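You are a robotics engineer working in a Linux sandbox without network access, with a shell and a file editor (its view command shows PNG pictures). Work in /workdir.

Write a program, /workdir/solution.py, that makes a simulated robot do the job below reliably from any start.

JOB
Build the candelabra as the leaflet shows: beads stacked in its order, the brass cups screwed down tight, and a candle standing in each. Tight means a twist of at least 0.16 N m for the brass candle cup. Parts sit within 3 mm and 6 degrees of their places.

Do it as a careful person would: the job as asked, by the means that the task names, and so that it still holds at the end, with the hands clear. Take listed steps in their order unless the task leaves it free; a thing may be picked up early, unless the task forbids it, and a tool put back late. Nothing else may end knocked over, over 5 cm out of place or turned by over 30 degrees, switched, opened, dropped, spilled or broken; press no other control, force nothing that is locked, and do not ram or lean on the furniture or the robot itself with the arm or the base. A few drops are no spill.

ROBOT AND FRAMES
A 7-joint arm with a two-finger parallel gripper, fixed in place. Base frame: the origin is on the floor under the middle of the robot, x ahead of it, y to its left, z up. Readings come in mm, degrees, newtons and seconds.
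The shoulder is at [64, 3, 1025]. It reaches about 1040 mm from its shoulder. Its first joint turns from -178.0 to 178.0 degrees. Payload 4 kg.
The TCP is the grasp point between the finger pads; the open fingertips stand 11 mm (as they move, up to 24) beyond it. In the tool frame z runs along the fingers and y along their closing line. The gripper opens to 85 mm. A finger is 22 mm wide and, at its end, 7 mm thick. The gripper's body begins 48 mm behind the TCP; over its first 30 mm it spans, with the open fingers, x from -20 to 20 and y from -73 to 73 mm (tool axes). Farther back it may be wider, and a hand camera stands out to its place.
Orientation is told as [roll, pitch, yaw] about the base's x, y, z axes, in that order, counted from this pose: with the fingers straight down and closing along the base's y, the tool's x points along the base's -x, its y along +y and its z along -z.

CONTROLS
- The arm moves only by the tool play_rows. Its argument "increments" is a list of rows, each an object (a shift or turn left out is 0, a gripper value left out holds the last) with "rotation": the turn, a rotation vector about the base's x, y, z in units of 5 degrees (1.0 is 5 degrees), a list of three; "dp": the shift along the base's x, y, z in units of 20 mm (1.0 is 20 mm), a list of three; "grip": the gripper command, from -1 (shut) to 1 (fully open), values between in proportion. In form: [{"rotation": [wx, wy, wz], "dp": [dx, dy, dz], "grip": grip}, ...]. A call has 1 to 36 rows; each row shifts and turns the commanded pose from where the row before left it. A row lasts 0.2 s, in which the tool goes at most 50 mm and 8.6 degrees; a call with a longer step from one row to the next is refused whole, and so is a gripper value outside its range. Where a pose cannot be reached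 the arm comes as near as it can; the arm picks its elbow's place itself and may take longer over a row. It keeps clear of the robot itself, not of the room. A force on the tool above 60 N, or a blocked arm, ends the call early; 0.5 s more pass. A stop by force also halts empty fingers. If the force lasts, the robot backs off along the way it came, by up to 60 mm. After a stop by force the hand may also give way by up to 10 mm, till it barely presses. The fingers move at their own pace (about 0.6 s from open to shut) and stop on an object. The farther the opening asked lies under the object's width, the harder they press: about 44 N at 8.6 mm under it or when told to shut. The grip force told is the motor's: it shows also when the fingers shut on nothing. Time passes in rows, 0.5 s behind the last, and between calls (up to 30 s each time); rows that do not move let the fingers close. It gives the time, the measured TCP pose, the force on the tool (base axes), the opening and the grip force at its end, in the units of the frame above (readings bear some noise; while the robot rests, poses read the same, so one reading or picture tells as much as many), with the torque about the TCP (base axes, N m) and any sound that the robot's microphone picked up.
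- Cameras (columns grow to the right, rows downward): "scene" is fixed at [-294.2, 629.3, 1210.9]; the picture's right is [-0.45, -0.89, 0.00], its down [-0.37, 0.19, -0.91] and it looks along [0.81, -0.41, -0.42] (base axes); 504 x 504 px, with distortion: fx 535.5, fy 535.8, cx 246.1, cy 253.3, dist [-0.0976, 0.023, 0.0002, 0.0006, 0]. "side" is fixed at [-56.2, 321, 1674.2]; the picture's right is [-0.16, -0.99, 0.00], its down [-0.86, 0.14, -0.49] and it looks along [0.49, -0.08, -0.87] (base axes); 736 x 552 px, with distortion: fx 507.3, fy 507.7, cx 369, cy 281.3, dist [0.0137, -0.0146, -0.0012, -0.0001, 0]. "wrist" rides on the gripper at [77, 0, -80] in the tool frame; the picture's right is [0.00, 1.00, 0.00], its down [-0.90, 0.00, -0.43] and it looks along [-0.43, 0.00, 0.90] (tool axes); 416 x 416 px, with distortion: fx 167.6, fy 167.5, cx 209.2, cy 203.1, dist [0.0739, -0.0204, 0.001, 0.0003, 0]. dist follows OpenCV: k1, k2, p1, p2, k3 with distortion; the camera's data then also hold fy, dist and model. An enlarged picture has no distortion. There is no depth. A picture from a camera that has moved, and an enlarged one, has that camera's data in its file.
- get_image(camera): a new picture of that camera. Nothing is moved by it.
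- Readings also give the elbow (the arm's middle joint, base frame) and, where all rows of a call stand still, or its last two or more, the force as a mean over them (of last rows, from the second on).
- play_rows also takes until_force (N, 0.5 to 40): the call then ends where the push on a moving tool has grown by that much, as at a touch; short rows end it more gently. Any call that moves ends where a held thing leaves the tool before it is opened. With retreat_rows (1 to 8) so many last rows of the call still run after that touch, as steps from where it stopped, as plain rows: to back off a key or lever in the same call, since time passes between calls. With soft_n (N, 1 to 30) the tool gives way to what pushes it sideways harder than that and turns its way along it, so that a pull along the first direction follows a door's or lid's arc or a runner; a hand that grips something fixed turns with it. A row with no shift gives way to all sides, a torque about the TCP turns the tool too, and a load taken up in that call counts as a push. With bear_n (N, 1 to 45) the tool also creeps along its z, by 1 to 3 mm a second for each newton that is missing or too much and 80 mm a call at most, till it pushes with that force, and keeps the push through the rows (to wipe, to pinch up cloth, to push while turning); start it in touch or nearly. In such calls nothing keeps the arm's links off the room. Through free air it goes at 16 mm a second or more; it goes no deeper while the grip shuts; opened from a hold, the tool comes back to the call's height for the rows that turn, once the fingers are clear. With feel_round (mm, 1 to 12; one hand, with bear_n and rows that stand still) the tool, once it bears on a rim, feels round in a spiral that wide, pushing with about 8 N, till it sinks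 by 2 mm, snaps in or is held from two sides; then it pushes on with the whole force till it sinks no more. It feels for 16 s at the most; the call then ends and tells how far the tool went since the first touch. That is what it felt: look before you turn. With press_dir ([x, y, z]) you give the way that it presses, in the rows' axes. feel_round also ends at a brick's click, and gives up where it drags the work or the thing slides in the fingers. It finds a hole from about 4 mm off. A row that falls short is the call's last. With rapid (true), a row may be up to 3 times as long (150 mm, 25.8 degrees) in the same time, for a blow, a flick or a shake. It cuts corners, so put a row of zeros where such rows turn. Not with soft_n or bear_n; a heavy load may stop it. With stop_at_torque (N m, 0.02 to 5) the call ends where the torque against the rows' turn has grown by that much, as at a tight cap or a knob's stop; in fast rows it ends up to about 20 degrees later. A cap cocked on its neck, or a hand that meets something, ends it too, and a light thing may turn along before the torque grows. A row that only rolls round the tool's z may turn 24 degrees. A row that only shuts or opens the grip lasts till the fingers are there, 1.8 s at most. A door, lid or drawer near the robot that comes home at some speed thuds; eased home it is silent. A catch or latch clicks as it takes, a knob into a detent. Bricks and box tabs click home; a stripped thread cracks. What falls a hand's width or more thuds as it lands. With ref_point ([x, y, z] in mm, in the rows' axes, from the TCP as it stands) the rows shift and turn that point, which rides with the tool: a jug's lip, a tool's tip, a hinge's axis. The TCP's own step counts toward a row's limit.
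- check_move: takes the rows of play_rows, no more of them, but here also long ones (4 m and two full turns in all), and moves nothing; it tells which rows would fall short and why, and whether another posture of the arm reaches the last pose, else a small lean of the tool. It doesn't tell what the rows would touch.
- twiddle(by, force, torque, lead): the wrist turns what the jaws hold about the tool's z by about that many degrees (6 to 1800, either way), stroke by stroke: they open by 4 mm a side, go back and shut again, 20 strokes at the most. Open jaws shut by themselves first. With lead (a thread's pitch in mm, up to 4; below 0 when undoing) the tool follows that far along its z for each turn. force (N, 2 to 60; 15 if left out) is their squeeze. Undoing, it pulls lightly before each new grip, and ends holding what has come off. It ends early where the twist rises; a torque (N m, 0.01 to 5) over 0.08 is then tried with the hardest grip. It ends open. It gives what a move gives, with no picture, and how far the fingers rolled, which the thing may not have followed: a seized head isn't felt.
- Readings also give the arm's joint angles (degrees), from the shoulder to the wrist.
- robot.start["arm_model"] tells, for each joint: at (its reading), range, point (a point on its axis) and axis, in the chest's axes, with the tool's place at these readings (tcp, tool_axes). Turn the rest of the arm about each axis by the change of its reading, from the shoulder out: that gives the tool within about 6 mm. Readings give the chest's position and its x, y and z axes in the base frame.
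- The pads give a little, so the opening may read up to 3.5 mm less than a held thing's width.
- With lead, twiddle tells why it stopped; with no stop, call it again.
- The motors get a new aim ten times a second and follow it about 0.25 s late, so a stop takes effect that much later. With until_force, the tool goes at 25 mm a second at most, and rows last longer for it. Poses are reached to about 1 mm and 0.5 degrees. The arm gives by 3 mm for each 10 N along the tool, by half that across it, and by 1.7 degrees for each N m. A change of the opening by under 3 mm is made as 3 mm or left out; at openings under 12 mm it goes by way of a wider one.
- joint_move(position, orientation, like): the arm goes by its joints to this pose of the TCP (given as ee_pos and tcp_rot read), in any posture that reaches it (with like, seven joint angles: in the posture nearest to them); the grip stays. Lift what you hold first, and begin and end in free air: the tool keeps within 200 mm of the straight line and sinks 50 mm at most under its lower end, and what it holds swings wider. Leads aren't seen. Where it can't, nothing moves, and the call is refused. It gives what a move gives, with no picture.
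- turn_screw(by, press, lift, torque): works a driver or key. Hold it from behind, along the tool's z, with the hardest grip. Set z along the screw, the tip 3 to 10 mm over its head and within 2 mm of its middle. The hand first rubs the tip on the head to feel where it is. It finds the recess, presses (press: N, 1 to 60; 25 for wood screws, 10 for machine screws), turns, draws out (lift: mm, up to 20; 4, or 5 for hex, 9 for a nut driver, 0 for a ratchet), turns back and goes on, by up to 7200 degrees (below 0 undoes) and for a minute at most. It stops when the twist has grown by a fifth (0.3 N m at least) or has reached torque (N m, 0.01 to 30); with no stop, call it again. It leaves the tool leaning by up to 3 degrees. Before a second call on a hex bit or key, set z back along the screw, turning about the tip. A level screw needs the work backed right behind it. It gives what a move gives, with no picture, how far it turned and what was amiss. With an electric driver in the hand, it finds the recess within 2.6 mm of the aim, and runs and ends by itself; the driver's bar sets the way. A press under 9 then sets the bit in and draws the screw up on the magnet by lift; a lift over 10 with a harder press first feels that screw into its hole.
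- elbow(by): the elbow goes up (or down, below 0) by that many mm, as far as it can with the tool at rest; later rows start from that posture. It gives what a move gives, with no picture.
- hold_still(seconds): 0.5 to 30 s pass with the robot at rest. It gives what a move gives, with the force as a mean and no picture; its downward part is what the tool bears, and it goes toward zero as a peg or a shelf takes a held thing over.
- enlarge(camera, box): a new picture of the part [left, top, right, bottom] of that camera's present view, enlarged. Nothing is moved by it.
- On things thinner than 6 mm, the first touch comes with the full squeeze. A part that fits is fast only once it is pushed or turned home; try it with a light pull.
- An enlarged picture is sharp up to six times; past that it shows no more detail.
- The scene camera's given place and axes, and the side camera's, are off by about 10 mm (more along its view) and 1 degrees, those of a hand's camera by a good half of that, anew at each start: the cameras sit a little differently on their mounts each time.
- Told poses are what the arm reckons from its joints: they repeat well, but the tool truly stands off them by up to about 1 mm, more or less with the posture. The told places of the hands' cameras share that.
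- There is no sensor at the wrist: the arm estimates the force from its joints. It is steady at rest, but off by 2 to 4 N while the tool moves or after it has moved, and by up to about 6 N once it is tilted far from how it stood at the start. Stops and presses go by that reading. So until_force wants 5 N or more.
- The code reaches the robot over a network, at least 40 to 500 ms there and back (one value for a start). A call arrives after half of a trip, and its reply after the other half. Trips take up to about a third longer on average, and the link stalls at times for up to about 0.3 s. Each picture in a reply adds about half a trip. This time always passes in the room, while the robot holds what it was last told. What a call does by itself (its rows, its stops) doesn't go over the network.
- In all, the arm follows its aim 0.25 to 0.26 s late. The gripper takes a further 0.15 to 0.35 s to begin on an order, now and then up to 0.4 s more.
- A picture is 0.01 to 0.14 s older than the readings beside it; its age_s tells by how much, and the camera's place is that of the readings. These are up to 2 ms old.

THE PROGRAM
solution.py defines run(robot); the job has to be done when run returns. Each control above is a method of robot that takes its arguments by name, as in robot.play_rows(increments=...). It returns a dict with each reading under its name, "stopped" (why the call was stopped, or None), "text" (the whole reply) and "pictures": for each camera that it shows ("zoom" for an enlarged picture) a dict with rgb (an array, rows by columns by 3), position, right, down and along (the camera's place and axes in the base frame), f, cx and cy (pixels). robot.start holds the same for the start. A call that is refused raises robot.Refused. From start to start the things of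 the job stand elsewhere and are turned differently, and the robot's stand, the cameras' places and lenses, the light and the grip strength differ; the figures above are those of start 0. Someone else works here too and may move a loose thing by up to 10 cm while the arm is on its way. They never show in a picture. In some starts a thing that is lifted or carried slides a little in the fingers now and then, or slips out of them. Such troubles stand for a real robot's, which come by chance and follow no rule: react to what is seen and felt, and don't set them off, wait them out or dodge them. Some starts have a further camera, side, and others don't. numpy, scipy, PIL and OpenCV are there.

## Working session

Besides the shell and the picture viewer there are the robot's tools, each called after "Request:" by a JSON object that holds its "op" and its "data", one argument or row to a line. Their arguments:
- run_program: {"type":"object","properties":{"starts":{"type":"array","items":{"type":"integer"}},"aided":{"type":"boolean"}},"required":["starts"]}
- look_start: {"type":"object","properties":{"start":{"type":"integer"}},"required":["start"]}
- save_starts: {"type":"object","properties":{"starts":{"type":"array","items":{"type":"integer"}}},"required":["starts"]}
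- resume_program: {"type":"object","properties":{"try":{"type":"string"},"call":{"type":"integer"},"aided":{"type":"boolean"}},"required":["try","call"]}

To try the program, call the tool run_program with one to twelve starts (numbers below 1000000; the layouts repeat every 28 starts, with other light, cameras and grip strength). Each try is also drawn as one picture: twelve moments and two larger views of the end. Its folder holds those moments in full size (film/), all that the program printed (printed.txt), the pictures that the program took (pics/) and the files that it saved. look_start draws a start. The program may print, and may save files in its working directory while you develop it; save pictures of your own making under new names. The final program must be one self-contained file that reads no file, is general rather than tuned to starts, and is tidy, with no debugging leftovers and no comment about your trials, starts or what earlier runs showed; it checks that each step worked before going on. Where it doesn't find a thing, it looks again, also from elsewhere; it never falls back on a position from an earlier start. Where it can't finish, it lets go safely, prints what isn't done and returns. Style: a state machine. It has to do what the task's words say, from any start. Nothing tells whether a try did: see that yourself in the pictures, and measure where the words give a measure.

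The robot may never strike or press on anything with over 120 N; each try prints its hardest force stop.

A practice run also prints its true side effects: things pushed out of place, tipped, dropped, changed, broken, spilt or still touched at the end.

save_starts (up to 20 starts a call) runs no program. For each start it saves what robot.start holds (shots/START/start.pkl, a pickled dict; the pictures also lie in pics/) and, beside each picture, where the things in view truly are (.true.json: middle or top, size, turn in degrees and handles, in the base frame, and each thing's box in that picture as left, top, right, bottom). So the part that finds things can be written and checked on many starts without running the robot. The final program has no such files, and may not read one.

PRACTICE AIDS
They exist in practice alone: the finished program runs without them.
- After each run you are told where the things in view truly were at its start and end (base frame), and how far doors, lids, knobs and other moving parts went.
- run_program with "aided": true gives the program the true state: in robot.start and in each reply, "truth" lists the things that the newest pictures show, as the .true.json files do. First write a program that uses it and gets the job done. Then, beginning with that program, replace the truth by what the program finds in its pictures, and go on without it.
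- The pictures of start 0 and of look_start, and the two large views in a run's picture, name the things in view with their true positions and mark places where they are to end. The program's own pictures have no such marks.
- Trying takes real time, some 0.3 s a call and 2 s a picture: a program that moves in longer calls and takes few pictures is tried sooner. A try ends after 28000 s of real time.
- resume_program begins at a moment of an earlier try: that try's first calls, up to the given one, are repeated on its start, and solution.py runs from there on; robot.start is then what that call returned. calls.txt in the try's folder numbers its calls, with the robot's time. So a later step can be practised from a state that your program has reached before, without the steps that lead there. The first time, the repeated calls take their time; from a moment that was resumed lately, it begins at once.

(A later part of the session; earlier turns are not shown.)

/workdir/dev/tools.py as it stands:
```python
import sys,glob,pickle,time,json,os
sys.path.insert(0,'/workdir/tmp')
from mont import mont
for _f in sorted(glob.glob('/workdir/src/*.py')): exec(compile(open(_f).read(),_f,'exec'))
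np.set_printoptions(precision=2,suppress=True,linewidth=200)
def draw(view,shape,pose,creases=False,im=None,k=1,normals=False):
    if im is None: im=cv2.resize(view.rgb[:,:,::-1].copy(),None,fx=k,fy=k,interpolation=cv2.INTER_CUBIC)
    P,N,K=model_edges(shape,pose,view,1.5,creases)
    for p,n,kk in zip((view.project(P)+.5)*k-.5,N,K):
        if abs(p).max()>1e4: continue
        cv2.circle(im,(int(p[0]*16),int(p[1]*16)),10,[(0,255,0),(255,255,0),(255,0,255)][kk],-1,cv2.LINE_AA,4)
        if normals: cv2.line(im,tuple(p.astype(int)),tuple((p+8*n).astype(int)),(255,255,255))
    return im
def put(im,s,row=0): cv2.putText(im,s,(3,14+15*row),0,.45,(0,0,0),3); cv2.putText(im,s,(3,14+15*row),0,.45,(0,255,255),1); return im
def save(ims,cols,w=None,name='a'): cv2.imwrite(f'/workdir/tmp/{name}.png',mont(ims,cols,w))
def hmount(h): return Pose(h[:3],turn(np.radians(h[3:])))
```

```bash
cd /workdir; cat src/g_world.py src/j_plan.py
```

```text
# ----------------------------------------------------------------------------- what stands on the table

@dataclass(eq=False)
class Part:
    name: str
    shape: Shape
    colour: str
    pose: Pose = None       # where it was last seen; None while it is held or lost
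    placed: bool = False


def slab(size, depth, step=5.0):
    """Points on the top and the sides of a block whose top is centred on the origin."""
    points = grid(spaced(-size[0] / 2, size[0] / 2, step), spaced(-size[1] / 2, size[1] / 2, step),
                  spaced(-depth, 0, step))
    return points[(points[:, 2] == 0) | (abs(points[:, :2]) == np.array(size) / 2).any(1)]


def on_base(points, margin=0.0):
    """Which of these points (in the base's own frame) lie within its rounded outline."""
    straight = (BASE_SIZE[0] - BASE_SIZE[1]) / 2
    return np.hypot(np.maximum(abs(points[..., 0]) - straight, 0), points[..., 1]) < BASE_SIZE[1] / 2 + margin


class World:
    """The poses of the things: of a part's centre, else of a top's middle. The mat's y points away from the robot."""

    def __init__(self):
        self.mat = self.base = self.rack = self.leaflet = None
        self.parts = [Part(f"{colour} {name}", BEADS[name], colour) for _, colour, name in THREADING]
        self.parts += [Part("cup", CUP, "brass") for _ in RODS] + [Part("candle", CANDLE, "wax") for _ in RODS]

    def tip(self, rod):
        return self.base @ Pose([RODS[rod][0], 0, RODS[rod][1]])

    def floor(self, points, margin=0.0):
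        """The height of the mat or the table under these points."""
        over_mat = (abs(self.mat.local(points)[..., :2]) < np.array(MAT_SIZE) / 2 + margin).all(-1)
        return self.mat.p[2] - MAT_THICKNESS * ~over_mat

    def ground(self, points):
        """The height of what a loose part would lie on at these points."""
        local = self.base.local(points)
        return np.where(on_base(local), points[..., 2] - local[..., 2] / self.base.axis[2], self.floor(points))

    def level_with(self, part):
        """Take the floor's height from a part that stands flat on it, as the arm's reckoning varies with its posture."""
        foot = part.pose.apply(part.shape.corners)[:, 2].min()
        gap = foot - self.floor(part.pose.p)
        if abs(part.pose.axis[2]) > np.cos(3 * DEG) and abs(gap) < 2.5 and part.shape is not CANDLE:
            self.mat = self.mat.shifted(UP * (part.pose.p[2] - part.shape.top - self.floor(part.pose.p)))

    def rack_places(self):
        return [self.rack @ Pose([k * RACK_PITCH, 0, -RACK_DEPTH - CANDLE.bottom]) for k in (-1, 0, 1)]

    def in_rack(self, points):
        if not self.rack:
            return np.zeros(points.shape[:-1], bool)
        local = self.rack.local(points)
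        return (abs(local[..., :2]) < np.array(RACK_SIZE) / 2).all(-1) & (local[..., 2] < 3)

    def obstacles(self, without=None):
        clouds = [part.pose.apply(part.shape.skin) for part in self.parts if part.pose and part is not without]
        if self.base:
            block = grid(spaced(-155, 155, 5), spaced(-40, 40, 5), [0, -8, -16, -24])
            block = block[on_base(block, 1.5) & ((block[:, 2] == 0) | ~on_base(block, -4))]
            clouds += [self.base.apply(block)] + [self.tip(rod).apply(ring(4, -depth, 5)) for rod in RODS
                                                  for depth in spaced(0, RODS[rod][1], 4)]
        if self.rack:
            clouds.append(self.rack.apply(slab(RACK_SIZE, RACK_HEIGHT)))
        if self.leaflet:
            clouds.append(self.leaflet.apply(slab(LEAFLET_SIZE, 0.0, 10.0)))
        return np.concatenate(clouds + [np.zeros((0, 3))])


class Room:
    """Tells how far the hand stays from everything else; load is a held part's corners in the tool frame."""

    def __init__(self, world, without=None, load=None):
        self.world, self.points, self.load = world, world.obstacles(without), load

    def clearance(self, tool, opening):
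        low, high = hand_boxes(opening)
        if self.load is not None:
            low, high = np.r_[low, [self.load.min(0)]], np.r_[high, [self.load.max(0)]]
        corners = tool.apply(box_corners(low, high))
        near = self.points[((self.points > corners.min(0) - 30) & (self.points < corners.max(0) + 30)).all(1)]
        return min(30.0, self.headroom(corners) + 4, TABLE_REACH - abs(self.world.mat.local(corners)[:, 0]).max(),
                   box_distance(tool.local(near), low, high))

    def headroom(self, points):
        """How far the points stay above the mat and the table."""
        return (points[:, 2] - self.world.floor(points, 3.0)).min()

    def gripping(self, tool, width, opening):
        """The clearance while the jaws go between these two openings; the fingertips may skim the floor."""
        if self.headroom(tool.apply(box_corners(*hand_boxes(width)))) < 1.0:
            return 0.0
        return min(self.clearance(tool, opening), self.clearance(tool, width))

    def blocking(self, eye, point):
        """How many points of other things lie about the line of sight from eye to point."""
        way = unit(eye - point)
        along = (self.points - point) @ way
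        return np.sum((along > 15) & (norm(self.points - point - along[:, None] * way) < 18))


# ----------------------------------------------------------------------------- planning views, grasps and placings

HOVER = 20.0          # how far over its way in a part is measured and lined up
RELEASE = 11.0        # how much wider than the part the jaws open to let it go
LEAST_GAP = 2.0


def viewpoints(arm, room, point, distances):
    """The reachable and free tool poses that look down at point, each from the nearest of these distances."""
    outward, poses = azimuth(point - arm.shoulder), []
    tilts = [np.zeros(3)] + [tilt * DEG * heading(outward + way * DEG)
                             for tilt in (20, 38, 55) for way in range(0, 360, 45)]
    for spin, tilt in itertools.product(range(-135, 136, 45), tilts):
        for distance in distances:
            pose = aimed(turn(tilt) @ tool_rotation(outward + spin * DEG), point, distance)
            if slant(pose, point) < 50 * DEG and arm.reaches(pose) and room.clearance(pose, FULL_OPENING) > 26:
                poses.append(pose)
                break
    if not poses:
        raise Trouble("no place to look from")
    return poses


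def slant(tool, point):
    """How far from straight down the camera sees point."""
    return angle_between((tool @ CAMERA).p - point, UP)


def varied(poses, point, count):
    """So many of these poses, turned as differently as they come; the first looks straight down at point."""
    def spread(chosen):
        rotations = np.array([pose.R for pose in chosen])
        rotations -= rotations.mean(0)
        return np.linalg.det(np.einsum("nij,nik->jk", rotations, rotations) + 0.02 * np.eye(3))

    chosen = [min(poses, key=lambda pose: slant(pose, point))]
    while len(chosen) < min(count, len(poses)):
        chosen.append(max((pose for pose in poses if pose not in chosen), key=lambda pose: spread(chosen + [pose])))
    return chosen


def next_viewpoint(arm, room, point, distance, earlier, surroundings):
    """A handy pose that sees point past its surroundings, from another side than the earlier views."""
    here = arm.coordinates(arm.aim, arm.joints[6])

    def cost(pose):
        eye, change = (pose @ CAMERA).p, arm.coordinates(pose) - here
        apart = min((angle_between(eye - point, view.pose.p - point) for view in earlier), default=np.pi)
        return (abs(change[5]) / 2 + norm(change[3:5]) / 2 + abs(slant(pose, point) - 22 * DEG) * 2
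                + norm(eye - point) / 150 + min(surroundings.blocking(eye, point) / 20, 4)
                + max(0, 36 * DEG - apart) * 8)

    return min(viewpoints(arm, room, point, distance * np.array([1, 1.3, 1.7])), key=cost)


@dataclass
class Site:
    """Where a part is to go: any of these poses, reached along -up; the last stretch, entry, is guided."""

    poses: list
    up: np.ndarray
    entry: float = 0.0


@dataclass
class Placing:
    cost: float
    seat: Pose        # the part at its place
    drop: float       # how far over its place it is let go, since the hand goes no deeper
    stroke: float     # how far the hand can turn clockwise from there


@dataclass
class Grasp:
    cost: float
    part: Pose        # the part where it lies
    skew: Pose        # how the closing pads will turn it
    hold: Pose        # the tool in the part's frame
    opening: float


def variants(shape, pose, flips=False):
    """The poses that look the same as this one; the first of a round part's has its x axis level."""
    count = shape.sides or 24
    if not shape.sides and abs(pose.axis[2]) < np.cos(5 * DEG):
        pose = pose @ Pose(R=turn(UP * (azimuth(pose.R[2]) - np.pi / 2)))
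    ends = [np.eye(3)] + [turn(X_AXIS * np.pi)] * (flips and shape.flips)
    return [pose @ Pose(R=end @ turn(UP * 2 * np.pi * k / count)) for end in ends for k in range(count)]


def firmness(shape, hold):
    """How well the pads cover the part's grip band, from 0 to 1."""
    low, high = shape.grip_band
    x, _, z = hold.local(spaced(low, high, 0.5)[:, None] * UP).T
    tip = fingertip(shape.width)
    margin = np.min([11 - abs(x), tip - z, z - tip + 38], 0)
    return min(1.0, ramp(margin, 0.5, 4).mean() * max(1.0, (high - low) / 24))


@functools.lru_cache
def holds(shape):
    """The ways to hold a part across its bore, as (cost, tool in the part's frame), the best first.

    At each lean, a poorer hold is kept only if its fingertips stay higher, with the part standing or lying.
    """
    tip, found = fingertip(shape.width), []
    body = hand_boxes(shape.width)[:, 8:]
    for lean in range(-70, 71, 10) if shape.flips else range(-170, 181, 10):
        R, options, kept = tool_rotation(np.pi / 2, lean * DEG), [], []
        for depth, aside in itertools.product((1.5, 2.2, 3, 4.5, 6.3, 8.3, 11, 13, 18), (0, -4, 4, -7, 7, -9, 9)):
            hold = Pose(UP * np.mean(shape.grip_band) - R @ [aside, 0, tip - depth], R)
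            firm = firmness(shape, hold)
            if firm > 0.3 and box_distance(hold.local(shape.skin), *body) > 3:
                options.append((4 * (1 - firm) + abs(aside) / 8 + depth / 40, hold))
        for cost, hold in sorted(options, key=lambda pair: pair[0]):
            sunk = (hold.apply([[-11, 0, tip], [11, 0, tip]])[:, 1:] * np.sign(hold.axis[1:].round(3))).max(0)
            if not any((other < sunk + 0.6).all() for other in kept):
                kept.append(sunk)
                found.append((cost + min(abs(lean), 70) / (20 if lean > 0 else 16), hold))
    return sorted(found, key=lambda pair: pair[0])


def standoff(shape):
    """How far the open hand backs away from a part to be clear of it."""
    return 22 + 1.2 * shape.size


def awkwardness(arm, tool, gap):
    return 3 * ramp(gap, 12, 0) ** 2 + 0.1 * arm.posture(tool)[6] ** 2


def best_placing(arm, room, shape, hold, site):
    """The best way to bring a part that is held like this to the site, or None."""
    top = max(site.entry + HOVER, standoff(shape))
    most_drop = max(site.entry - 16, 0) if shape in BEADS.values() else 0
    best = None
    for seat in site.poses:
        tool = seat @ hold
        if not (arm.reaches(tool) and arm.reaches(tool.shifted(site.up * top))
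                and room.clearance(tool.shifted(site.up * most_drop), shape.width + RELEASE) >= 1.0):
            continue
        drop, gaps = np.inf, []
        for height in np.r_[spaced(top, 6, 8), 3, 1, 0]:
            gap = room.gripping(tool.shifted(site.up * height), shape.width, shape.width + RELEASE)
            if gap < 1.0 or gap < LEAST_GAP and height > 3:
                break
            drop, gaps = height, gaps + [gap]
        if drop > most_drop:
            continue
        cost, stroke = drop / 70 + awkwardness(arm, tool, min(gaps[:max(1, len(gaps) // 2)])), 0.0
        if shape is CUP and site.entry:
            stroke = free_stroke(arm, room, tool, seat)
            if stroke < 60 * DEG:
                continue
            cost += 5 / stroke
        if best is None or cost < best.cost:
            best = Placing(cost, seat, drop, stroke)
    return best


def free_stroke(arm, room, tool, seat):
    """How far the hand can turn clockwise round a cup from this pose."""
    stroke = 0.0
    while stroke < 225 * DEG:
        turned = tool.spun(seat, -stroke - 15 * DEG)
        if not arm.reaches(turned) or room.clearance(turned, CUP.width + RELEASE + 2) < 5:
            break
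        stroke += 15 * DEG
    return stroke


def best_pick(arm, room, shape, pose, hold):
    """The best way to take hold like this of a part that lies at pose, or None."""
    best = None
    for variant, degrees in itertools.product(variants(shape, pose, True), (0, -4, 4, -8, 8) if shape.sides else [0]):
        skew = Pose(R=turn(Y_AXIS * degrees * DEG))
        tool = variant @ skew @ hold
        way_in = [tool.shifted(-tool.axis * share * standoff(shape)) for share in (0, 0.4, 1)]
        if tool.axis[2] > -0.3 or not all(map(arm.reaches, (tool, way_in[-1], tool.shifted(UP * 40)))):
            continue
        for spare, cost in ((16, 0.0), (8, 1.5)):
            gap = room.gripping(tool, shape.width, shape.width + spare)
            if gap >= LEAST_GAP:
                gap = min([gap] + [room.clearance(place, shape.width + spare)
                                   for place in way_in[1:] + [tool.shifted(UP * 25)]])
            if gap >= LEAST_GAP:
                cost += awkwardness(arm, tool, gap) + 1 + tool.axis[2] + abs(degrees) / 2
                if best is None or cost < best.cost:
                    best = Grasp(cost, variant, skew, hold, shape.width + spare)
                break
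    return best


def plan_grasp(arm, room, shape, pose, site):
    """The best of the first few grasps of a part from which it can be brought to the site, or None."""
    options = []
    for cost, hold in holds(shape):
        to_beat = min((option.cost for option in options), default=np.inf)
        if cost + 1.0 >= to_beat or len(options) >= 6:
            break
        if site.entry and hold.axis[2] > -0.3:
            continue
        grasp = best_pick(arm, room, shape, pose, hold)
        placing = grasp and cost + grasp.cost < to_beat and best_placing(arm, room, shape, hold, site)
        if placing:
            grasp.cost += cost + placing.cost
            options.append(grasp)
    return min(options, key=lambda option: option.cost, default=None)


def spare_sites(arm, room, shape):
    """Sites on two free and handy bits of the mat: standing first, then lying so that it can be stood up."""
    spots = room.world.mat.apply(grid(spaced(-320, 320, 20), spaced(-120, 120, 20), [0]))
    free = np.array([norm(room.points[::3, :2] - spot[:2]).min() for spot in spots])
    merit = np.minimum(free, 60 + free / 2) - 0.25 * abs(norm((spots - arm.shoulder)[:, :2]) - 560)
    first = spots[np.argmax(merit)]
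    spots = first, spots[np.argmax(merit - 1000 * (norm(spots - first) < 200))]
    for spot in spots:
        yield Site(variants(shape, Pose(spot - UP * shape.bottom)), UP)
    halfway = [hold for _, hold in holds(shape) if 35 * DEG < angle_between(hold.axis, -UP) < 55 * DEG][:12]
    for spot in spots:
        lying = [Pose(spot + UP * shape.width / 2, turn(UP * way * DEG) @ turn(Y_AXIS * np.pi / 2))
                 for way in range(0, 360, 30)]
        lying = [pose for pose in lying if any(best_pick(arm, room, shape, pose, hold) for hold in halfway)]
        yield Site([pose @ Pose(R=turn(UP * spin)) for pose in lying for spin in (np.pi / 2, -np.pi / 2)], UP)
```

```bash
cd /workdir; cat src/d_fit.py src/i_find.py; cat dev/hook.py; cat dev/rl.py dev/lg.sh
```

```text
# ----------------------------------------------------------------------------- fitting shapes to edges

OUTLINE, BORE, CREASE = range(3)


@dataclass
class Fit:
    pose: Pose
    score: float      # evidence for this pose, to compare it with others
    support: float    # the share of the visible outline that lies on an edge of the right colour


def silhouette(corners, view, step):
    """Evenly spread points on the outline of a convex piece, and the outline's direction at each."""
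    hull = corners[cv2.convexHull(view.project(corners).astype(np.float32), returnPoints=False)[:, 0]]
    hull = np.r_[hull, hull[:1]]
    run = np.r_[0, np.cumsum(norm(np.diff(view.project(hull), axis=0)))]
    count = int(np.clip(run[-1] / view.scale_at(corners.mean(0)) / step, 12, 200))
    at = (np.arange(count) + 0.5) * run[-1] / count
    i = np.searchsorted(run, at) - 1
    along = hull[i + 1] - hull[i]
    return hull[i] + along * ((at - run[i]) / (run[i + 1] - run[i]))[:, None], along


def model_edges(shape, pose, view, step, creases):
    """Points on the edges that the view should show: 3D points, outward pixel normals, kinds."""
    parts = [silhouette(pose.apply(piece), view, step) + (OUTLINE,) for piece in shape.pieces]
    eye = pose.local(view.pose.p)
    for radius, z, facing, dark in shape.holes:
        sight = unit(eye - z * UP)
        if sight[2] * facing > 0.35:
            points = ring(radius, z, int(np.clip(2 * np.pi * radius / step * 1.5, 10, 60)))
            if dark and sight[2] * facing < 0.7:
                points = points[points[:, :2] @ sight[:2] < 0.4 * radius]
            along = np.cross(UP, points) * -np.sign(sight[2])
            parts.append((pose.apply(points), along @ pose.R.T, BORE if dark else CREASE))
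    if creases:
        parts += [(pose.apply(p), a @ pose.R.T, CREASE) for p, a in prism_creases(shape, eye, step)]
    points = np.concatenate([p[0] for p in parts])
    tangents = unit(view.project(points + 0.01 * unit(np.concatenate([p[1] for p in parts]))) - view.project(points))
    kinds = np.concatenate([np.full(len(p[0]), p[2]) for p in parts])
    return points, tangents[:, ::-1] * [1, -1], kinds


def prism_creases(shape, eye, step):
    """The edges between those faces of a prism that both look toward the eye."""
    lower, upper = (shape.rings[0] + shape.rings[1]) / 2, (shape.rings[-1] + shape.rings[-2]) / 2
    normals = ring(1, 0, shape.sides)
    seen = np.einsum("ij,ij->i", normals, unit(eye - normals * shape.width / 2)) > 0.12
    rim = upper if eye[2] > 0 else lower
    lines = [(rim[k - 1], rim[k]) for k in range(shape.sides) if seen[k] and abs(eye[2]) > shape.top + 10]
    lines += [(lower[k - 1], upper[k - 1]) for k in range(shape.sides) if seen[k] and seen[k - 1]]
    for a, b in lines:
        t = spaced(0.12, 0.88, step / norm(b - a))[:, None]
        yield a + (b - a) * t, np.tile(b - a, (len(t), 1))


def edge_responses(view, colour, pixels, normals, kinds, offsets):
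    """How much each place along each normal looks like the edge that is sought there."""
    spots = pixels[:, None] + normals[:, None] * np.r_[offsets[0] + np.arange(-4, 0) * (offsets[1] - offsets[0]),
                                                        offsets,
                                                        offsets[-1] + np.arange(1, 5) * (offsets[1] - offsets[0])
                                                        ][None, :, None]
    rgb, like = sample(view.smooth(), spots), sample(view.likeness(colour), spots)
    grey = rgb.mean(-1)
    contrast = norm(rgb[:, 5:-3] - rgb[:, 3:-5]) / (grey[:, 5:-3] + grey[:, 3:-5] + 0.3)

    def sides(x):
        return (x[:, :-8] + x[:, 1:-7] + x[:, 2:-6]) / 3, (x[:, 8:] + x[:, 7:-1] + x[:, 6:-2]) / 3

    (like_in, like_out), (grey_in, grey_out) = sides(like), sides(grey)
    pale = colour in ("white", "wax")
    outline = like_in * (1 - like_out * (0.35 if pale else 0.9))
    bore = ramp(grey_in / (grey_out + 0.02), 0.92, 0.6) * (0.3 + 0.7 * like_out)
    gate = np.choose(kinds[:, None], [outline, bore, 0.7 * np.minimum(like_in, like_out)])
    return gate * contrast / (contrast + (0.03 if pale else 0.08)), contrast


def edge_terms(shape, colour, pose, view, reach, hidden):
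    """Per edge point: its miss in mm, its weight, its derivative by the pose, and how well it sits."""
    step = 2.0 if reach < 2 else 4.0
    points, normals, kinds = model_edges(shape, pose, view, step, colour == "white" and shape.sides)
    pixels = view.project(points)
    keep = view.inside(pixels, 5)
    if hidden:
        keep &= ~hidden(view, points)
    if keep.sum() < 4:
        return None
    points, normals, kinds, pixels = points[keep], normals[keep], kinds[keep], pixels[keep]
    scale = view.scale_at(pose.p)
    pitch = max(1.0, reach * scale / 14)
    half = int(np.ceil(reach * scale / pitch)) + 1
    offsets = np.arange(-half, half + 1) * pitch
    response, contrast = edge_responses(view, colour, pixels, normals, kinds, offsets)
    peaks = (contrast[:, 1:-1] >= contrast[:, :-2]) & (contrast[:, 1:-1] >= contrast[:, 2:])
    response = response[:, 1:-1] * peaks
    best = np.argmax(response * np.exp(-0.5 * (offsets[1:-1] / (reach * scale)) ** 2), 1)
    rows = np.arange(len(best))
    a, b, c = (contrast[rows, best + k] for k in range(3))
    miss = (offsets[best + 1] + pitch * np.clip(0.5 * (c - a) / (2 * b - a - c + 1e-9), -0.5, 0.5)) / scale
    strength = response[rows, best]
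    local = view.pose.local(points)
    slope = np.c_[normals, -np.einsum("ij,ij->i", normals, local[:, :2] / local[:, 2:])] @ view.pose.R.T
    slope *= (view.focal[0] / scale / local[:, 2])[:, None]
    jacobian = np.c_[slope, np.cross(points - pose.p, slope)]
    tolerance = max(0.3 * reach, 0.6 / scale)
    weight = step * strength / (1 + (miss / tolerance) ** 2)
    sits = strength * np.exp(-0.5 * (miss / (1.5 * tolerance)) ** 2)
    return miss, weight, jacobian, sits, kinds, step


def refine(shape, colour, pose, views, reaches, prior=None, hidden=None):
    """Slide the shape onto the pictures' edges, searching as far as each reach in turn.

    prior is (pose, 6 x 6 stiffness); hidden(view, points) tells which points can't be seen.
    """
    damping = np.diag([0.3] * 3 + [0.6 * shape.size ** 2] * 3)
    score = support = 0.0
    for reach in reaches:
        terms = [t for t in (edge_terms(shape, colour, pose, v, reach, hidden) for v in views) if t]
        if not terms:
            return Fit(pose, -np.inf, 0.0)
        miss, weight, jacobian, sits, kinds = (np.concatenate(x) for x in list(zip(*terms))[:5])
        normal = jacobian.T @ (jacobian * weight[:, None]) + damping * min(1.0, reach / 3)
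        pull = jacobian.T @ (weight * miss)
        if prior:
            normal = normal + prior[1]
            pull = pull - prior[1] @ pose.offset_from(prior[0])
        pose = pose.nudged(np.linalg.solve(normal, pull))
        support = np.mean(ramp(sits[kinds == OUTLINE], 0.1, 0.4)) if (kinds == OUTLINE).any() else 0.0
        score = terms[0][5] * np.sum((sits - 0.2) * np.choose(kinds, [1.0, 1.5, 0.7])) / len(views)
    return Fit(pose, score, support)


def best_fit(shape, colour, guesses, views, prior, hidden=None, reach=6.0):
    """Refine all guesses roughly and the most promising ones finely; prior(guess) gives each one's prior."""
    rough = [(refine(shape, colour, guess, views, (reach, reach, 4, 3, 2, 2), prior(guess), hidden), guess)
             for guess in guesses]
    rough.sort(key=lambda pair: -pair[0].score)
    fine = [refine(shape, colour, fit.pose, views, (2, 1.5, 1.5, 1, 1, 0.8, 0.8), prior(guess), hidden)
            for fit, guess in rough[:4]]
    return max(fine, key=lambda fit: fit.score)


def stiffness(pose, shift, rise, tilt, spin):
    """A prior for refine(): how far the pose may shift, rise, tilt and spin, as standard deviations."""
    return pose, np.diag(1 / np.square([shift, shift, rise, tilt, tilt, spin]))


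# ----------------------------------------------------------------------------- finding things

def find_mat(views, shoulder):
    """The mat's rough pose, from an overview."""
    chart = Chart(Pose([shoulder[0] + 440, shoulder[1], clutter_height(views, shoulder) - 12]), 800, 6.0)
    mat, contrast = chart.best_rectangle(chart.blend(views, matness)[0], MAT_SIZE, 25, np.arange(0, 180, 3) * DEG)
    if contrast < 0.2:
        raise Trouble("the mat isn't seen")
    return mat @ Pose(R=turn(UP * np.pi * (mat.R[:, 1] @ (mat.p - shoulder) < 0)))


def find_base(views, mat):
    """The base's rough pose, from its speckles."""
    chart = Chart(mat.shifted(UP * BASE_HEIGHT), 520, 4.0)
    base, contrast = chart.best_rectangle(chart.blend(views, speckle)[0], (290, BASE_SIZE[1]), 20,
                                          np.arange(0, 180, 4) * DEG)
    if contrast < 0.12:
        raise Trouble("the base isn't seen")
    return base


def fit_mat(views, rough):
    chart = Chart(rough, 480, 2.0)
    return chart.best_rectangle(chart.blend(views, matness)[0], MAT_SIZE, 8, np.arange(-9, 9.1, 0.3) * DEG, 8)[0]


def find_leaflet(views, mat):
    """The pose of the leaflet, which leans back behind the mat, from its print as pairs of views see it."""
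    def standing(x, y, yaw):
        return (mat @ Pose([x, y, -MAT_THICKNESS], turn(UP * yaw) @ turn(X_AXIS * LEAFLET_LEAN))
                @ Pose([0, LEAFLET_SIZE[1] / 2, 0]))

    chart = Chart(standing(0, MAT_SIZE[1] / 2 + 80, 0), 420, 1.5)
    found = [(view, features(image, seen & (chart.points[..., 2] > mat.p[2] - 20)))
             for view in views for image, seen in [laid_on(chart, view)]]
    points = [np.zeros((0, 3))]
    for (a, in_a), (b, in_b) in itertools.combinations(found, 2):
        if norm(a.pose.p - b.pose.p) > 100:
            i, j = flat_matches(in_a, in_b, 1.5)
            crossed, gap = crossing(a.pose.p, chart.point(in_a[0][i]) - a.pose.p,
                                    b.pose.p, chart.point(in_b[0][j]) - b.pose.p)
            points.append(mat.local(crossed[gap < 2]))
    x, y, z = np.concatenate(points).T
    foot = y - (z + MAT_THICKNESS) / np.tan(LEAFLET_LEAN)
    x, foot = (values[(z > 10) & (z < 300) & (foot > MAT_SIZE[1] / 2 - 30)] for values in (x, foot))
    if len(x) < 30:
        raise Trouble("the leaflet isn't seen")
    middle = np.mean(np.percentile(x, [2, 98]))
    y, slope = least_squares(lambda line: line[0] + line[1] * (x - middle) - foot, [np.median(foot), 0],
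                             loss="cauchy", f_scale=2.0).x
    return standing(middle, y, np.arctan(slope))


def rest_guesses(shape, point, world):
    """The poses in which a part may lie with its centre at about this point; it may lean on an edge."""
    spins = np.arange(3) * 2 * np.pi / 3 / shape.sides if shape.sides else [0.0]
    turns = [turn(UP * spin) for spin in spins]
    turns += [turn(25 * DEG * heading(way)) @ R for way in np.arange(4) * np.pi / 2 for R in turns]
    for tilt in shape.rests[1:]:
        ways = [0] if tilt == 180 else np.arange(0, 180 if shape.flips else 360, 15 if shape is CANDLE else 30)
        turns += [turn(UP * way * DEG) @ turn(Y_AXIS * tilt * DEG) for way in ways]
    ground = world.ground(point)
    return [Pose([*point[:2], ground - (shape.corners @ R[2]).min()], R) for R in turns]


def behind_hand(view, points):
    """Which of these points a finger hides from the camera."""
    eye, local = view.tool.local(view.pose.p), view.tool.local(points)
    low, high = hand_boxes(view.opening)[:, :8]
    with np.errstate(divide="ignore", invalid="ignore"):
        a, b = ((side - eye) / (local - eye)[:, None] for side in (low, high))
    enter, leave = np.minimum(a, b).max(-1), np.maximum(a, b).min(-1)
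    return ((enter < leave) & (enter < 1.0) & (leave > 0)).any(1)


def showing(views, point):
    """The views that show this point about as sharply as the best of them."""
    views = [view for view in views if view.sees(view.project(point)[None, None])[0, 0]]
    sharpest = max((view.scale_at(point) for view in views), default=0)
    return [view for view in views if view.scale_at(point) > 0.62 * sharpest]


def find_rack(views, world, centre, radius):
    """The candle rack's pose, if the views show the whole of it within radius of centre."""
    chart = Chart(Pose([*centre[:2], world.mat.p[2] + RACK_HEIGHT], world.mat.R), radius + 100, 2.0)
    image = chart.blend(views, lambda view: view.likeness("wood"))[0]
    rough, contrast = chart.best_rectangle(image, RACK_SIZE, 12, np.arange(0, 180, 6) * DEG)
    if contrast < 0.5:
        return None
    chart = Chart(rough, 130, 1.0)
    image = chart.blend(showing(views, rough.p), lambda view: view.likeness("wood"))[0]
    rack, contrast = chart.best_rectangle(image, RACK_SIZE, 6, np.arange(-4, 4.1, 0.5) * DEG, 6)
    return rack if contrast > 0.55 else None


def clues(shape, colour, views, world, centre, radius):
    """For each place within radius where the part's colour shows, the poses in which it might be there."""
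    chart = Chart(Pose(centre, world.mat.R), radius + 60, 3.0)
    chart.points[..., 2] = world.ground(chart.points) + (20 if colour == "white" else 13)
    beside = abs(world.mat.local(chart.points)[..., :2]) - np.array(MAT_SIZE) / 2
    in_leaflet = world.leaflet.local(chart.points)
    image, seen = chart.blend(views, paleness if colour == "white" else lambda view: view.likeness(colour))
    allowed = ((norm((chart.points - centre)[..., :2]) < radius) & (beside < 170).all(-1) & (seen > 0)
               & ((in_leaflet[..., 2] > 0) | (abs(in_leaflet[..., 0]) > LEAFLET_SIZE[0] / 2)))
    plain = allowed & ~on_base(world.base.local(chart.points), 8)
    spots = chart.spots(image, 17, plain, 0.12, 10 if shape is CUP else 5)
    spots += chart.spots(image, 17, allowed & ~plain, 0.25, 2)
    if colour == "white":
        spots += chart.spots(image, 5, plain, 0.25, 5)
    if shape is CANDLE:
        upright = chart.column(views, colour, world.mat.p[2] - centre[2] + np.array([35, 55, 75, 95]))
        spots += chart.spots(upright, 11, plain, 0.2, 4)
    guesses = [rest_guesses(shape, spot, world) for spot in spots]
    if shape is CANDLE and world.rack:
        guesses += [[hole] for hole in world.rack_places() if norm((hole.p - centre)[:2]) < radius]
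    return guesses


def fit_loose(shape, colour, guesses, views, world):
    """The best fit from these guesses, if it is good and the part rests on something."""
    def hidden(view, points):
        return behind_hand(view, points) | world.in_rack(points)

    views = showing(views, guesses[0].p)
    if not views:
        return None
    fit = best_fit(shape, colour, guesses, views, lambda guess: stiffness(guess, 100, 1.0, 1, 10), hidden)
    corners = fit.pose.apply(shape.corners)
    return fit if fit.support > 0.4 and -8 < (corners[:, 2] - world.ground(corners)).min() < 12 else None


def take_stock(views, world, centre, radius):
    """Bring the loose parts' poses up to date from these views; returns the parts that were seen."""
    loose = [part for part in world.parts if not part.placed]
    world.rack = find_rack(views, world, centre, radius) or world.rack
    found = [(shape, colour, fit_loose(shape, colour, guesses, views, world))
             for shape, colour in dict.fromkeys((part.shape, part.colour) for part in loose)
             for guesses in clues(shape, colour, views, world, centre, radius)]
    seen = []
    for shape, colour, fit in sorted((entry for entry in found if entry[2]), key=lambda entry: -entry[2].score):
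        others = seen + [part for part in world.parts if part.placed]
        kin = [part for part in loose if (part.shape, part.colour) == (shape, colour) and part not in seen]
        if kin and not any(overlap(shape, fit.pose, other) for other in others):
            part = min(kin, key=lambda part: norm(part.pose.p - fit.pose.p) if part.pose else 25.0)
            if fit.support > 0.6 or not part.pose or norm(part.pose.p - fit.pose.p) < 25:
                part.pose = fit.pose
                note('stock', part.name, fit.support, fit.score, fit.pose.p, fit.pose.axis)
                seen.append(part)
    return seen


def overlap(shape, pose, other):
    """Whether a shape at this pose would be where the other part is."""
    cores = [p.apply(spaced(0.7 * s.bottom, 0.7 * s.top, 4.0)[:, None] * UP)
             for s, p in ((shape, pose), (other.shape, other.pose))]
    return norm(cores[0][:, None] - cores[1]).min() < 18


def fit_held(shape, colour, expected, view):
    """The part between the pads, which keep it centred; it may have slid or swivelled. None if it isn't seen."""
    def prior(guess, slide, swivel):
        rock = swivel if shape is BALL else 0.7 * DEG
        frame = np.kron(np.eye(2), view.tool.R)
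        matrix = frame @ np.diag(1 / np.square([1.5 * slide, 0.3, slide, rock, swivel, rock])) @ frame.T
        if not shape.sides:
            matrix[3:, 3:] += 1e6 * np.outer(guess.axis, guess.axis)
        return guess, matrix

    x, y, z = view.tool.R.T
    pads = Pose(expected.apply(UP * np.mean(shape.grip_band)))
    guesses = [(pads @ Pose(R=turn(y * swivel * DEG)) @ pads.inverse() @ expected).shifted(z * slide + x * aside)
               for swivel in (0, -15, 15) for slide, aside in ((0, 0), (6, 0), (12, 0), (-6, 0), (0, -6), (0, 6))]
    free = best_fit(shape, colour, guesses, [view], lambda guess: prior(guess, 8.0, 20 * DEG), behind_hand, 4.0)
    firm = refine(shape, colour, expected, [view], (2, 2, 1.5, 1, 1, 0.8, 0.8), prior(expected, 0.4, 2 * DEG),
                  behind_hand)
    fit = firm if firm.score > 0.88 * free.score else free
    note('held', *[x for f in (firm, free) for x in (f.score, f.support, np.r_[view.tool.R.T @ (f.pose.p - expected.p), view.tool.R.T @ f.pose.offset_from(expected)[3:] / DEG])])
    return fit if fit.support > 0.3 else None


def fit_seated(shape, colour, seat, views, heights=(0,)):
    """The part's pose if the views show it on the seat's axis at about one of these heights, else None."""
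    def hidden(view, points):
        in_cup = (shape is CANDLE) & (seat.local(points)[:, 2] < shape.bottom + CUP_DEPTH + 6)
        return behind_hand(view, points) | in_cup

    spins = np.array([0, 1, -1]) * 2 * np.pi / 3 / shape.sides if shape.sides else [0.0]
    guesses = [seat @ Pose(UP * height, turn(UP * spin)) for height in heights for spin in spins]
    fit = best_fit(shape, colour, guesses, views,
                   lambda guess: stiffness(guess, 0.3, 3.0, 1 * DEG, 20 * DEG if shape.sides else 1e-3), hidden, 4.0)
    note('seated', fit.support, fit.pose.offset_from(seat) / [1, 1, 1, DEG, DEG, DEG])
    return fit.pose if fit.support > 0.35 else None


def in_place(shape, pose, seat):
    """Whether a part at this pose is within the job's tolerances of its seat."""
    local = seat.inverse() @ pose
    spin = wrap(azimuth(local.R[:, 0]), 2 * np.pi / shape.sides) if shape.sides else 0.0
    return norm(local.p) < 3 and max(angle_between(local.axis, UP), abs(spin)) < 5.5 * DEG

# ======================= dev hook (appended to dev builds only)
import pickle, time, io, os, json, traceback, builtins
np.set_printoptions(precision=2,suppress=True,linewidth=200)
_G=globals()
class _P(pickle.Pickler):
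    def persistent_id(s,o):
        if isinstance(o,_Spy): return ('robot',)
        if isinstance(o,(type,Solid)):
            for k,v in _G.items():
                if v is o and (not isinstance(o,type) or o.__module__==Pose.__module__): return ('g',k)
        if isinstance(o,View):
            if not hasattr(o,'_id'): return None
            return ('view',o._id,o.pose.p,o.pose.R,o.balance)
class _U(pickle.Unpickler):
    robot=None; folder=None
    def persistent_load(s,i):
        if i[0]=='robot': return s.robot
        if i[0]=='g': return _G[i[1]]
        v=_loadview(i[1]); v.pose=Pose(i[2],i[3]); v.balance=i[4]; return v
def _loadview(path):
    u=_U(open(path,'rb')); v=u.load(); v.rgb=cv2.imdecode(v.rgb,1); v._id=path; return v
def _dump(o,path):
    with open(path,'wb') as f: _P(f).dump(o)
class _Spy:
    def __init__(s,robot): s._r=robot; s.start=robot.start; s.Refused=robot.Refused; s.n=0; s.last=robot.start; s.log=open('log.txt','w'); s.t=0; s.truth={}
    def __getattr__(s,n):
        f=getattr(s._r,n)
        def g(**k):
            try: r=f(**k)
            except s.Refused as e:
                s.log.write(f'REFUSED {n} {e}\n'); raise
            s.n+=1; s.last=r; s.t=r.get('t',s.t)
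            if 'ee_pos' in r:
                extra={a:b for a,b in r.items() if a not in ('text','pictures','truth','chest position','chest axes','elbow','joint angles',"joints allow a turn about the tool's z of",'ee_pos','tcp_rot','ft_force','moment','grip_width','gripper_force','t') and b is not None}
                extra={a[:30]:(b[:70] if isinstance(b,str) else b) for a,b in extra.items() if not a.startswith('stopped in')}
                s.log.write(f"#{s.n} {n} {len(k.get('increments',''))} t={r['t']} p={r['ee_pos']} r={r['tcp_rot']} F={r['ft_force']} M={r['moment']} w={r['grip_width']} g={r['gripper_force']} q={np.round(r['joint angles']).astype(int).tolist()} {extra or ''} { {a:b for a,b in k.items() if a!='increments'} or ''}\n"); s.log.flush()
            return r
        return g
def _hook(robot,resume=None):
    spy=_Spy(robot); os.makedirs('v',exist_ok=True); os.makedirs('s',exist_ok=True)
    pic=Arm.picture; tag=['']
    def picture(self,*a,**k):
        v=pic(self,*a,**k); v.tag=tag[0]; v.truth=spy.last.get('truth'); rgb=v.rgb; v.rgb=cv2.imencode('.png',rgb,[16,1])[1]
        path=os.path.abspath(f'v/{spy.n:04d}.pkl'); _dump(v,path); v.rgb=rgb; v._id=path; spy.log.write(f'#{spy.n} picture {tag[0]}\n'); return v
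    Arm.picture=picture
    if resume:
        u=_U(open(resume,'rb')); u.robot=spy; job,name,spy.n=u.load(); job.arm.robot=spy
        for k,v in RESUME_ATTRS.items():
            if not hasattr(job,k): setattr(job,k,v)
    else: job,name=Job(spy),None
    states=[n for n,f in vars(Job).items() if callable(f) and n in STATES]
    for n in states:
        def wrap_(n=n,f=getattr(Job,n)):
            def g(self):
                tag[0]=f'{n} {self.step.name if self.step else ""}'; _dump((self,n,spy.n),f's/{spy.n:04d}_{n}.pkl')
                spy.log.write(f'--- {n} {self.step} (call {spy.n}, t {spy.t})\n'); c=time.process_time()
                try: return f(self)
                except (Trouble,spy.Refused) as e: spy.log.write(f'!!! {e}\n'); print(f'[{spy.n}]',end=' '); raise
                finally: spy.log.write(f'    cpu {time.process_time()-c:.1f}\n')
            g.__name__=n; setattr(Job,n,g)
        wrap_()
    _G['note']=lambda *a:(spy.log.write('  . '+' '.join(str(np.round(x,2)) if isinstance(x,(float,np.floating,np.ndarray)) else str(x) for x in a)+'\n'),spy.log.flush())
    if resume:
        first=[getattr(job,name)]; survey=job.survey
        job.survey=lambda:first.pop() if first else survey()
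        job.survey.__name__='survey'
    if os.path.exists('/workdir/dev/extra.py'): exec(open('/workdir/dev/extra.py').read(),_G,dict(job=job,spy=spy))
    job.run(); print('t',spy.t,'calls',spy.n,'cpu %.0f'%time.process_time())
STATES='survey calibrate choose look search pick carry set_aside thread stand screw set_down let_go check recover inspect leave mount regrip put_down nudge unscrew'.split()
RESUME_ATTRS={}
def note(*a): pass
def run(robot):
    resume=None
    if 'arm_model' not in robot.start: resume=open('/workdir/dev/resume.txt').read().strip()
    _hook(robot,resume)
"""load things from a dev run"""
from tools import *
exec(open('/workdir/dev/hook.py').read().split('def _hook')[0])
def views(run,tag=''):
    for f in sorted(glob.glob(f'/workdir/runs/{run}/v/*.pkl')):
        v=_U(open(f,'rb')).load()
        if v.tag.startswith(tag): v.rgb=cv2.imdecode(v.rgb,1); v.n=int(f[-8:-4]); yield v
def view(run,n):
    v=_loadview(f'/workdir/runs/{run}/v/{n:04d}.pkl'); v.n=n; return v
def snap(run,n,name=''):
    f=sorted(glob.glob(f'/workdir/runs/{run}/s/{n:04d}_{name}*.pkl'))[0]
    return _U(open(f,'rb')).load()[0]
def things(v):
    t=v.truth
    if isinstance(t,dict): t=t.get('things',t)
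    return t or []
_l0=_loadview
def _loadview(path):
    if not os.path.exists(path):
        import re; k=re.search(r'runs/([^/]+)/v/(\d+)',path)
        path=f'/workdir/runs/{k[1]}/v/{k[2]}.pkl' if k else CUR[0]+path[-11:]
    return _l0(path)
CUR=['']
#!/bin/bash
# lg.sh run from to : compact log lines between call numbers
awk -v a=$2 -v b=$3 '/^#/{n=substr($1,2)+0} n>=a&&n<=b' /workdir/runs/$1/log.txt | grep -v "cpu\| picture " | sed -e "s/{'mean force[^}]*}//; s/play_rows //; s/ M=\[[^]]*\]//; s/stopped in row/row/; s/{'stopped': //" | cut -c1-${4:-190}
```

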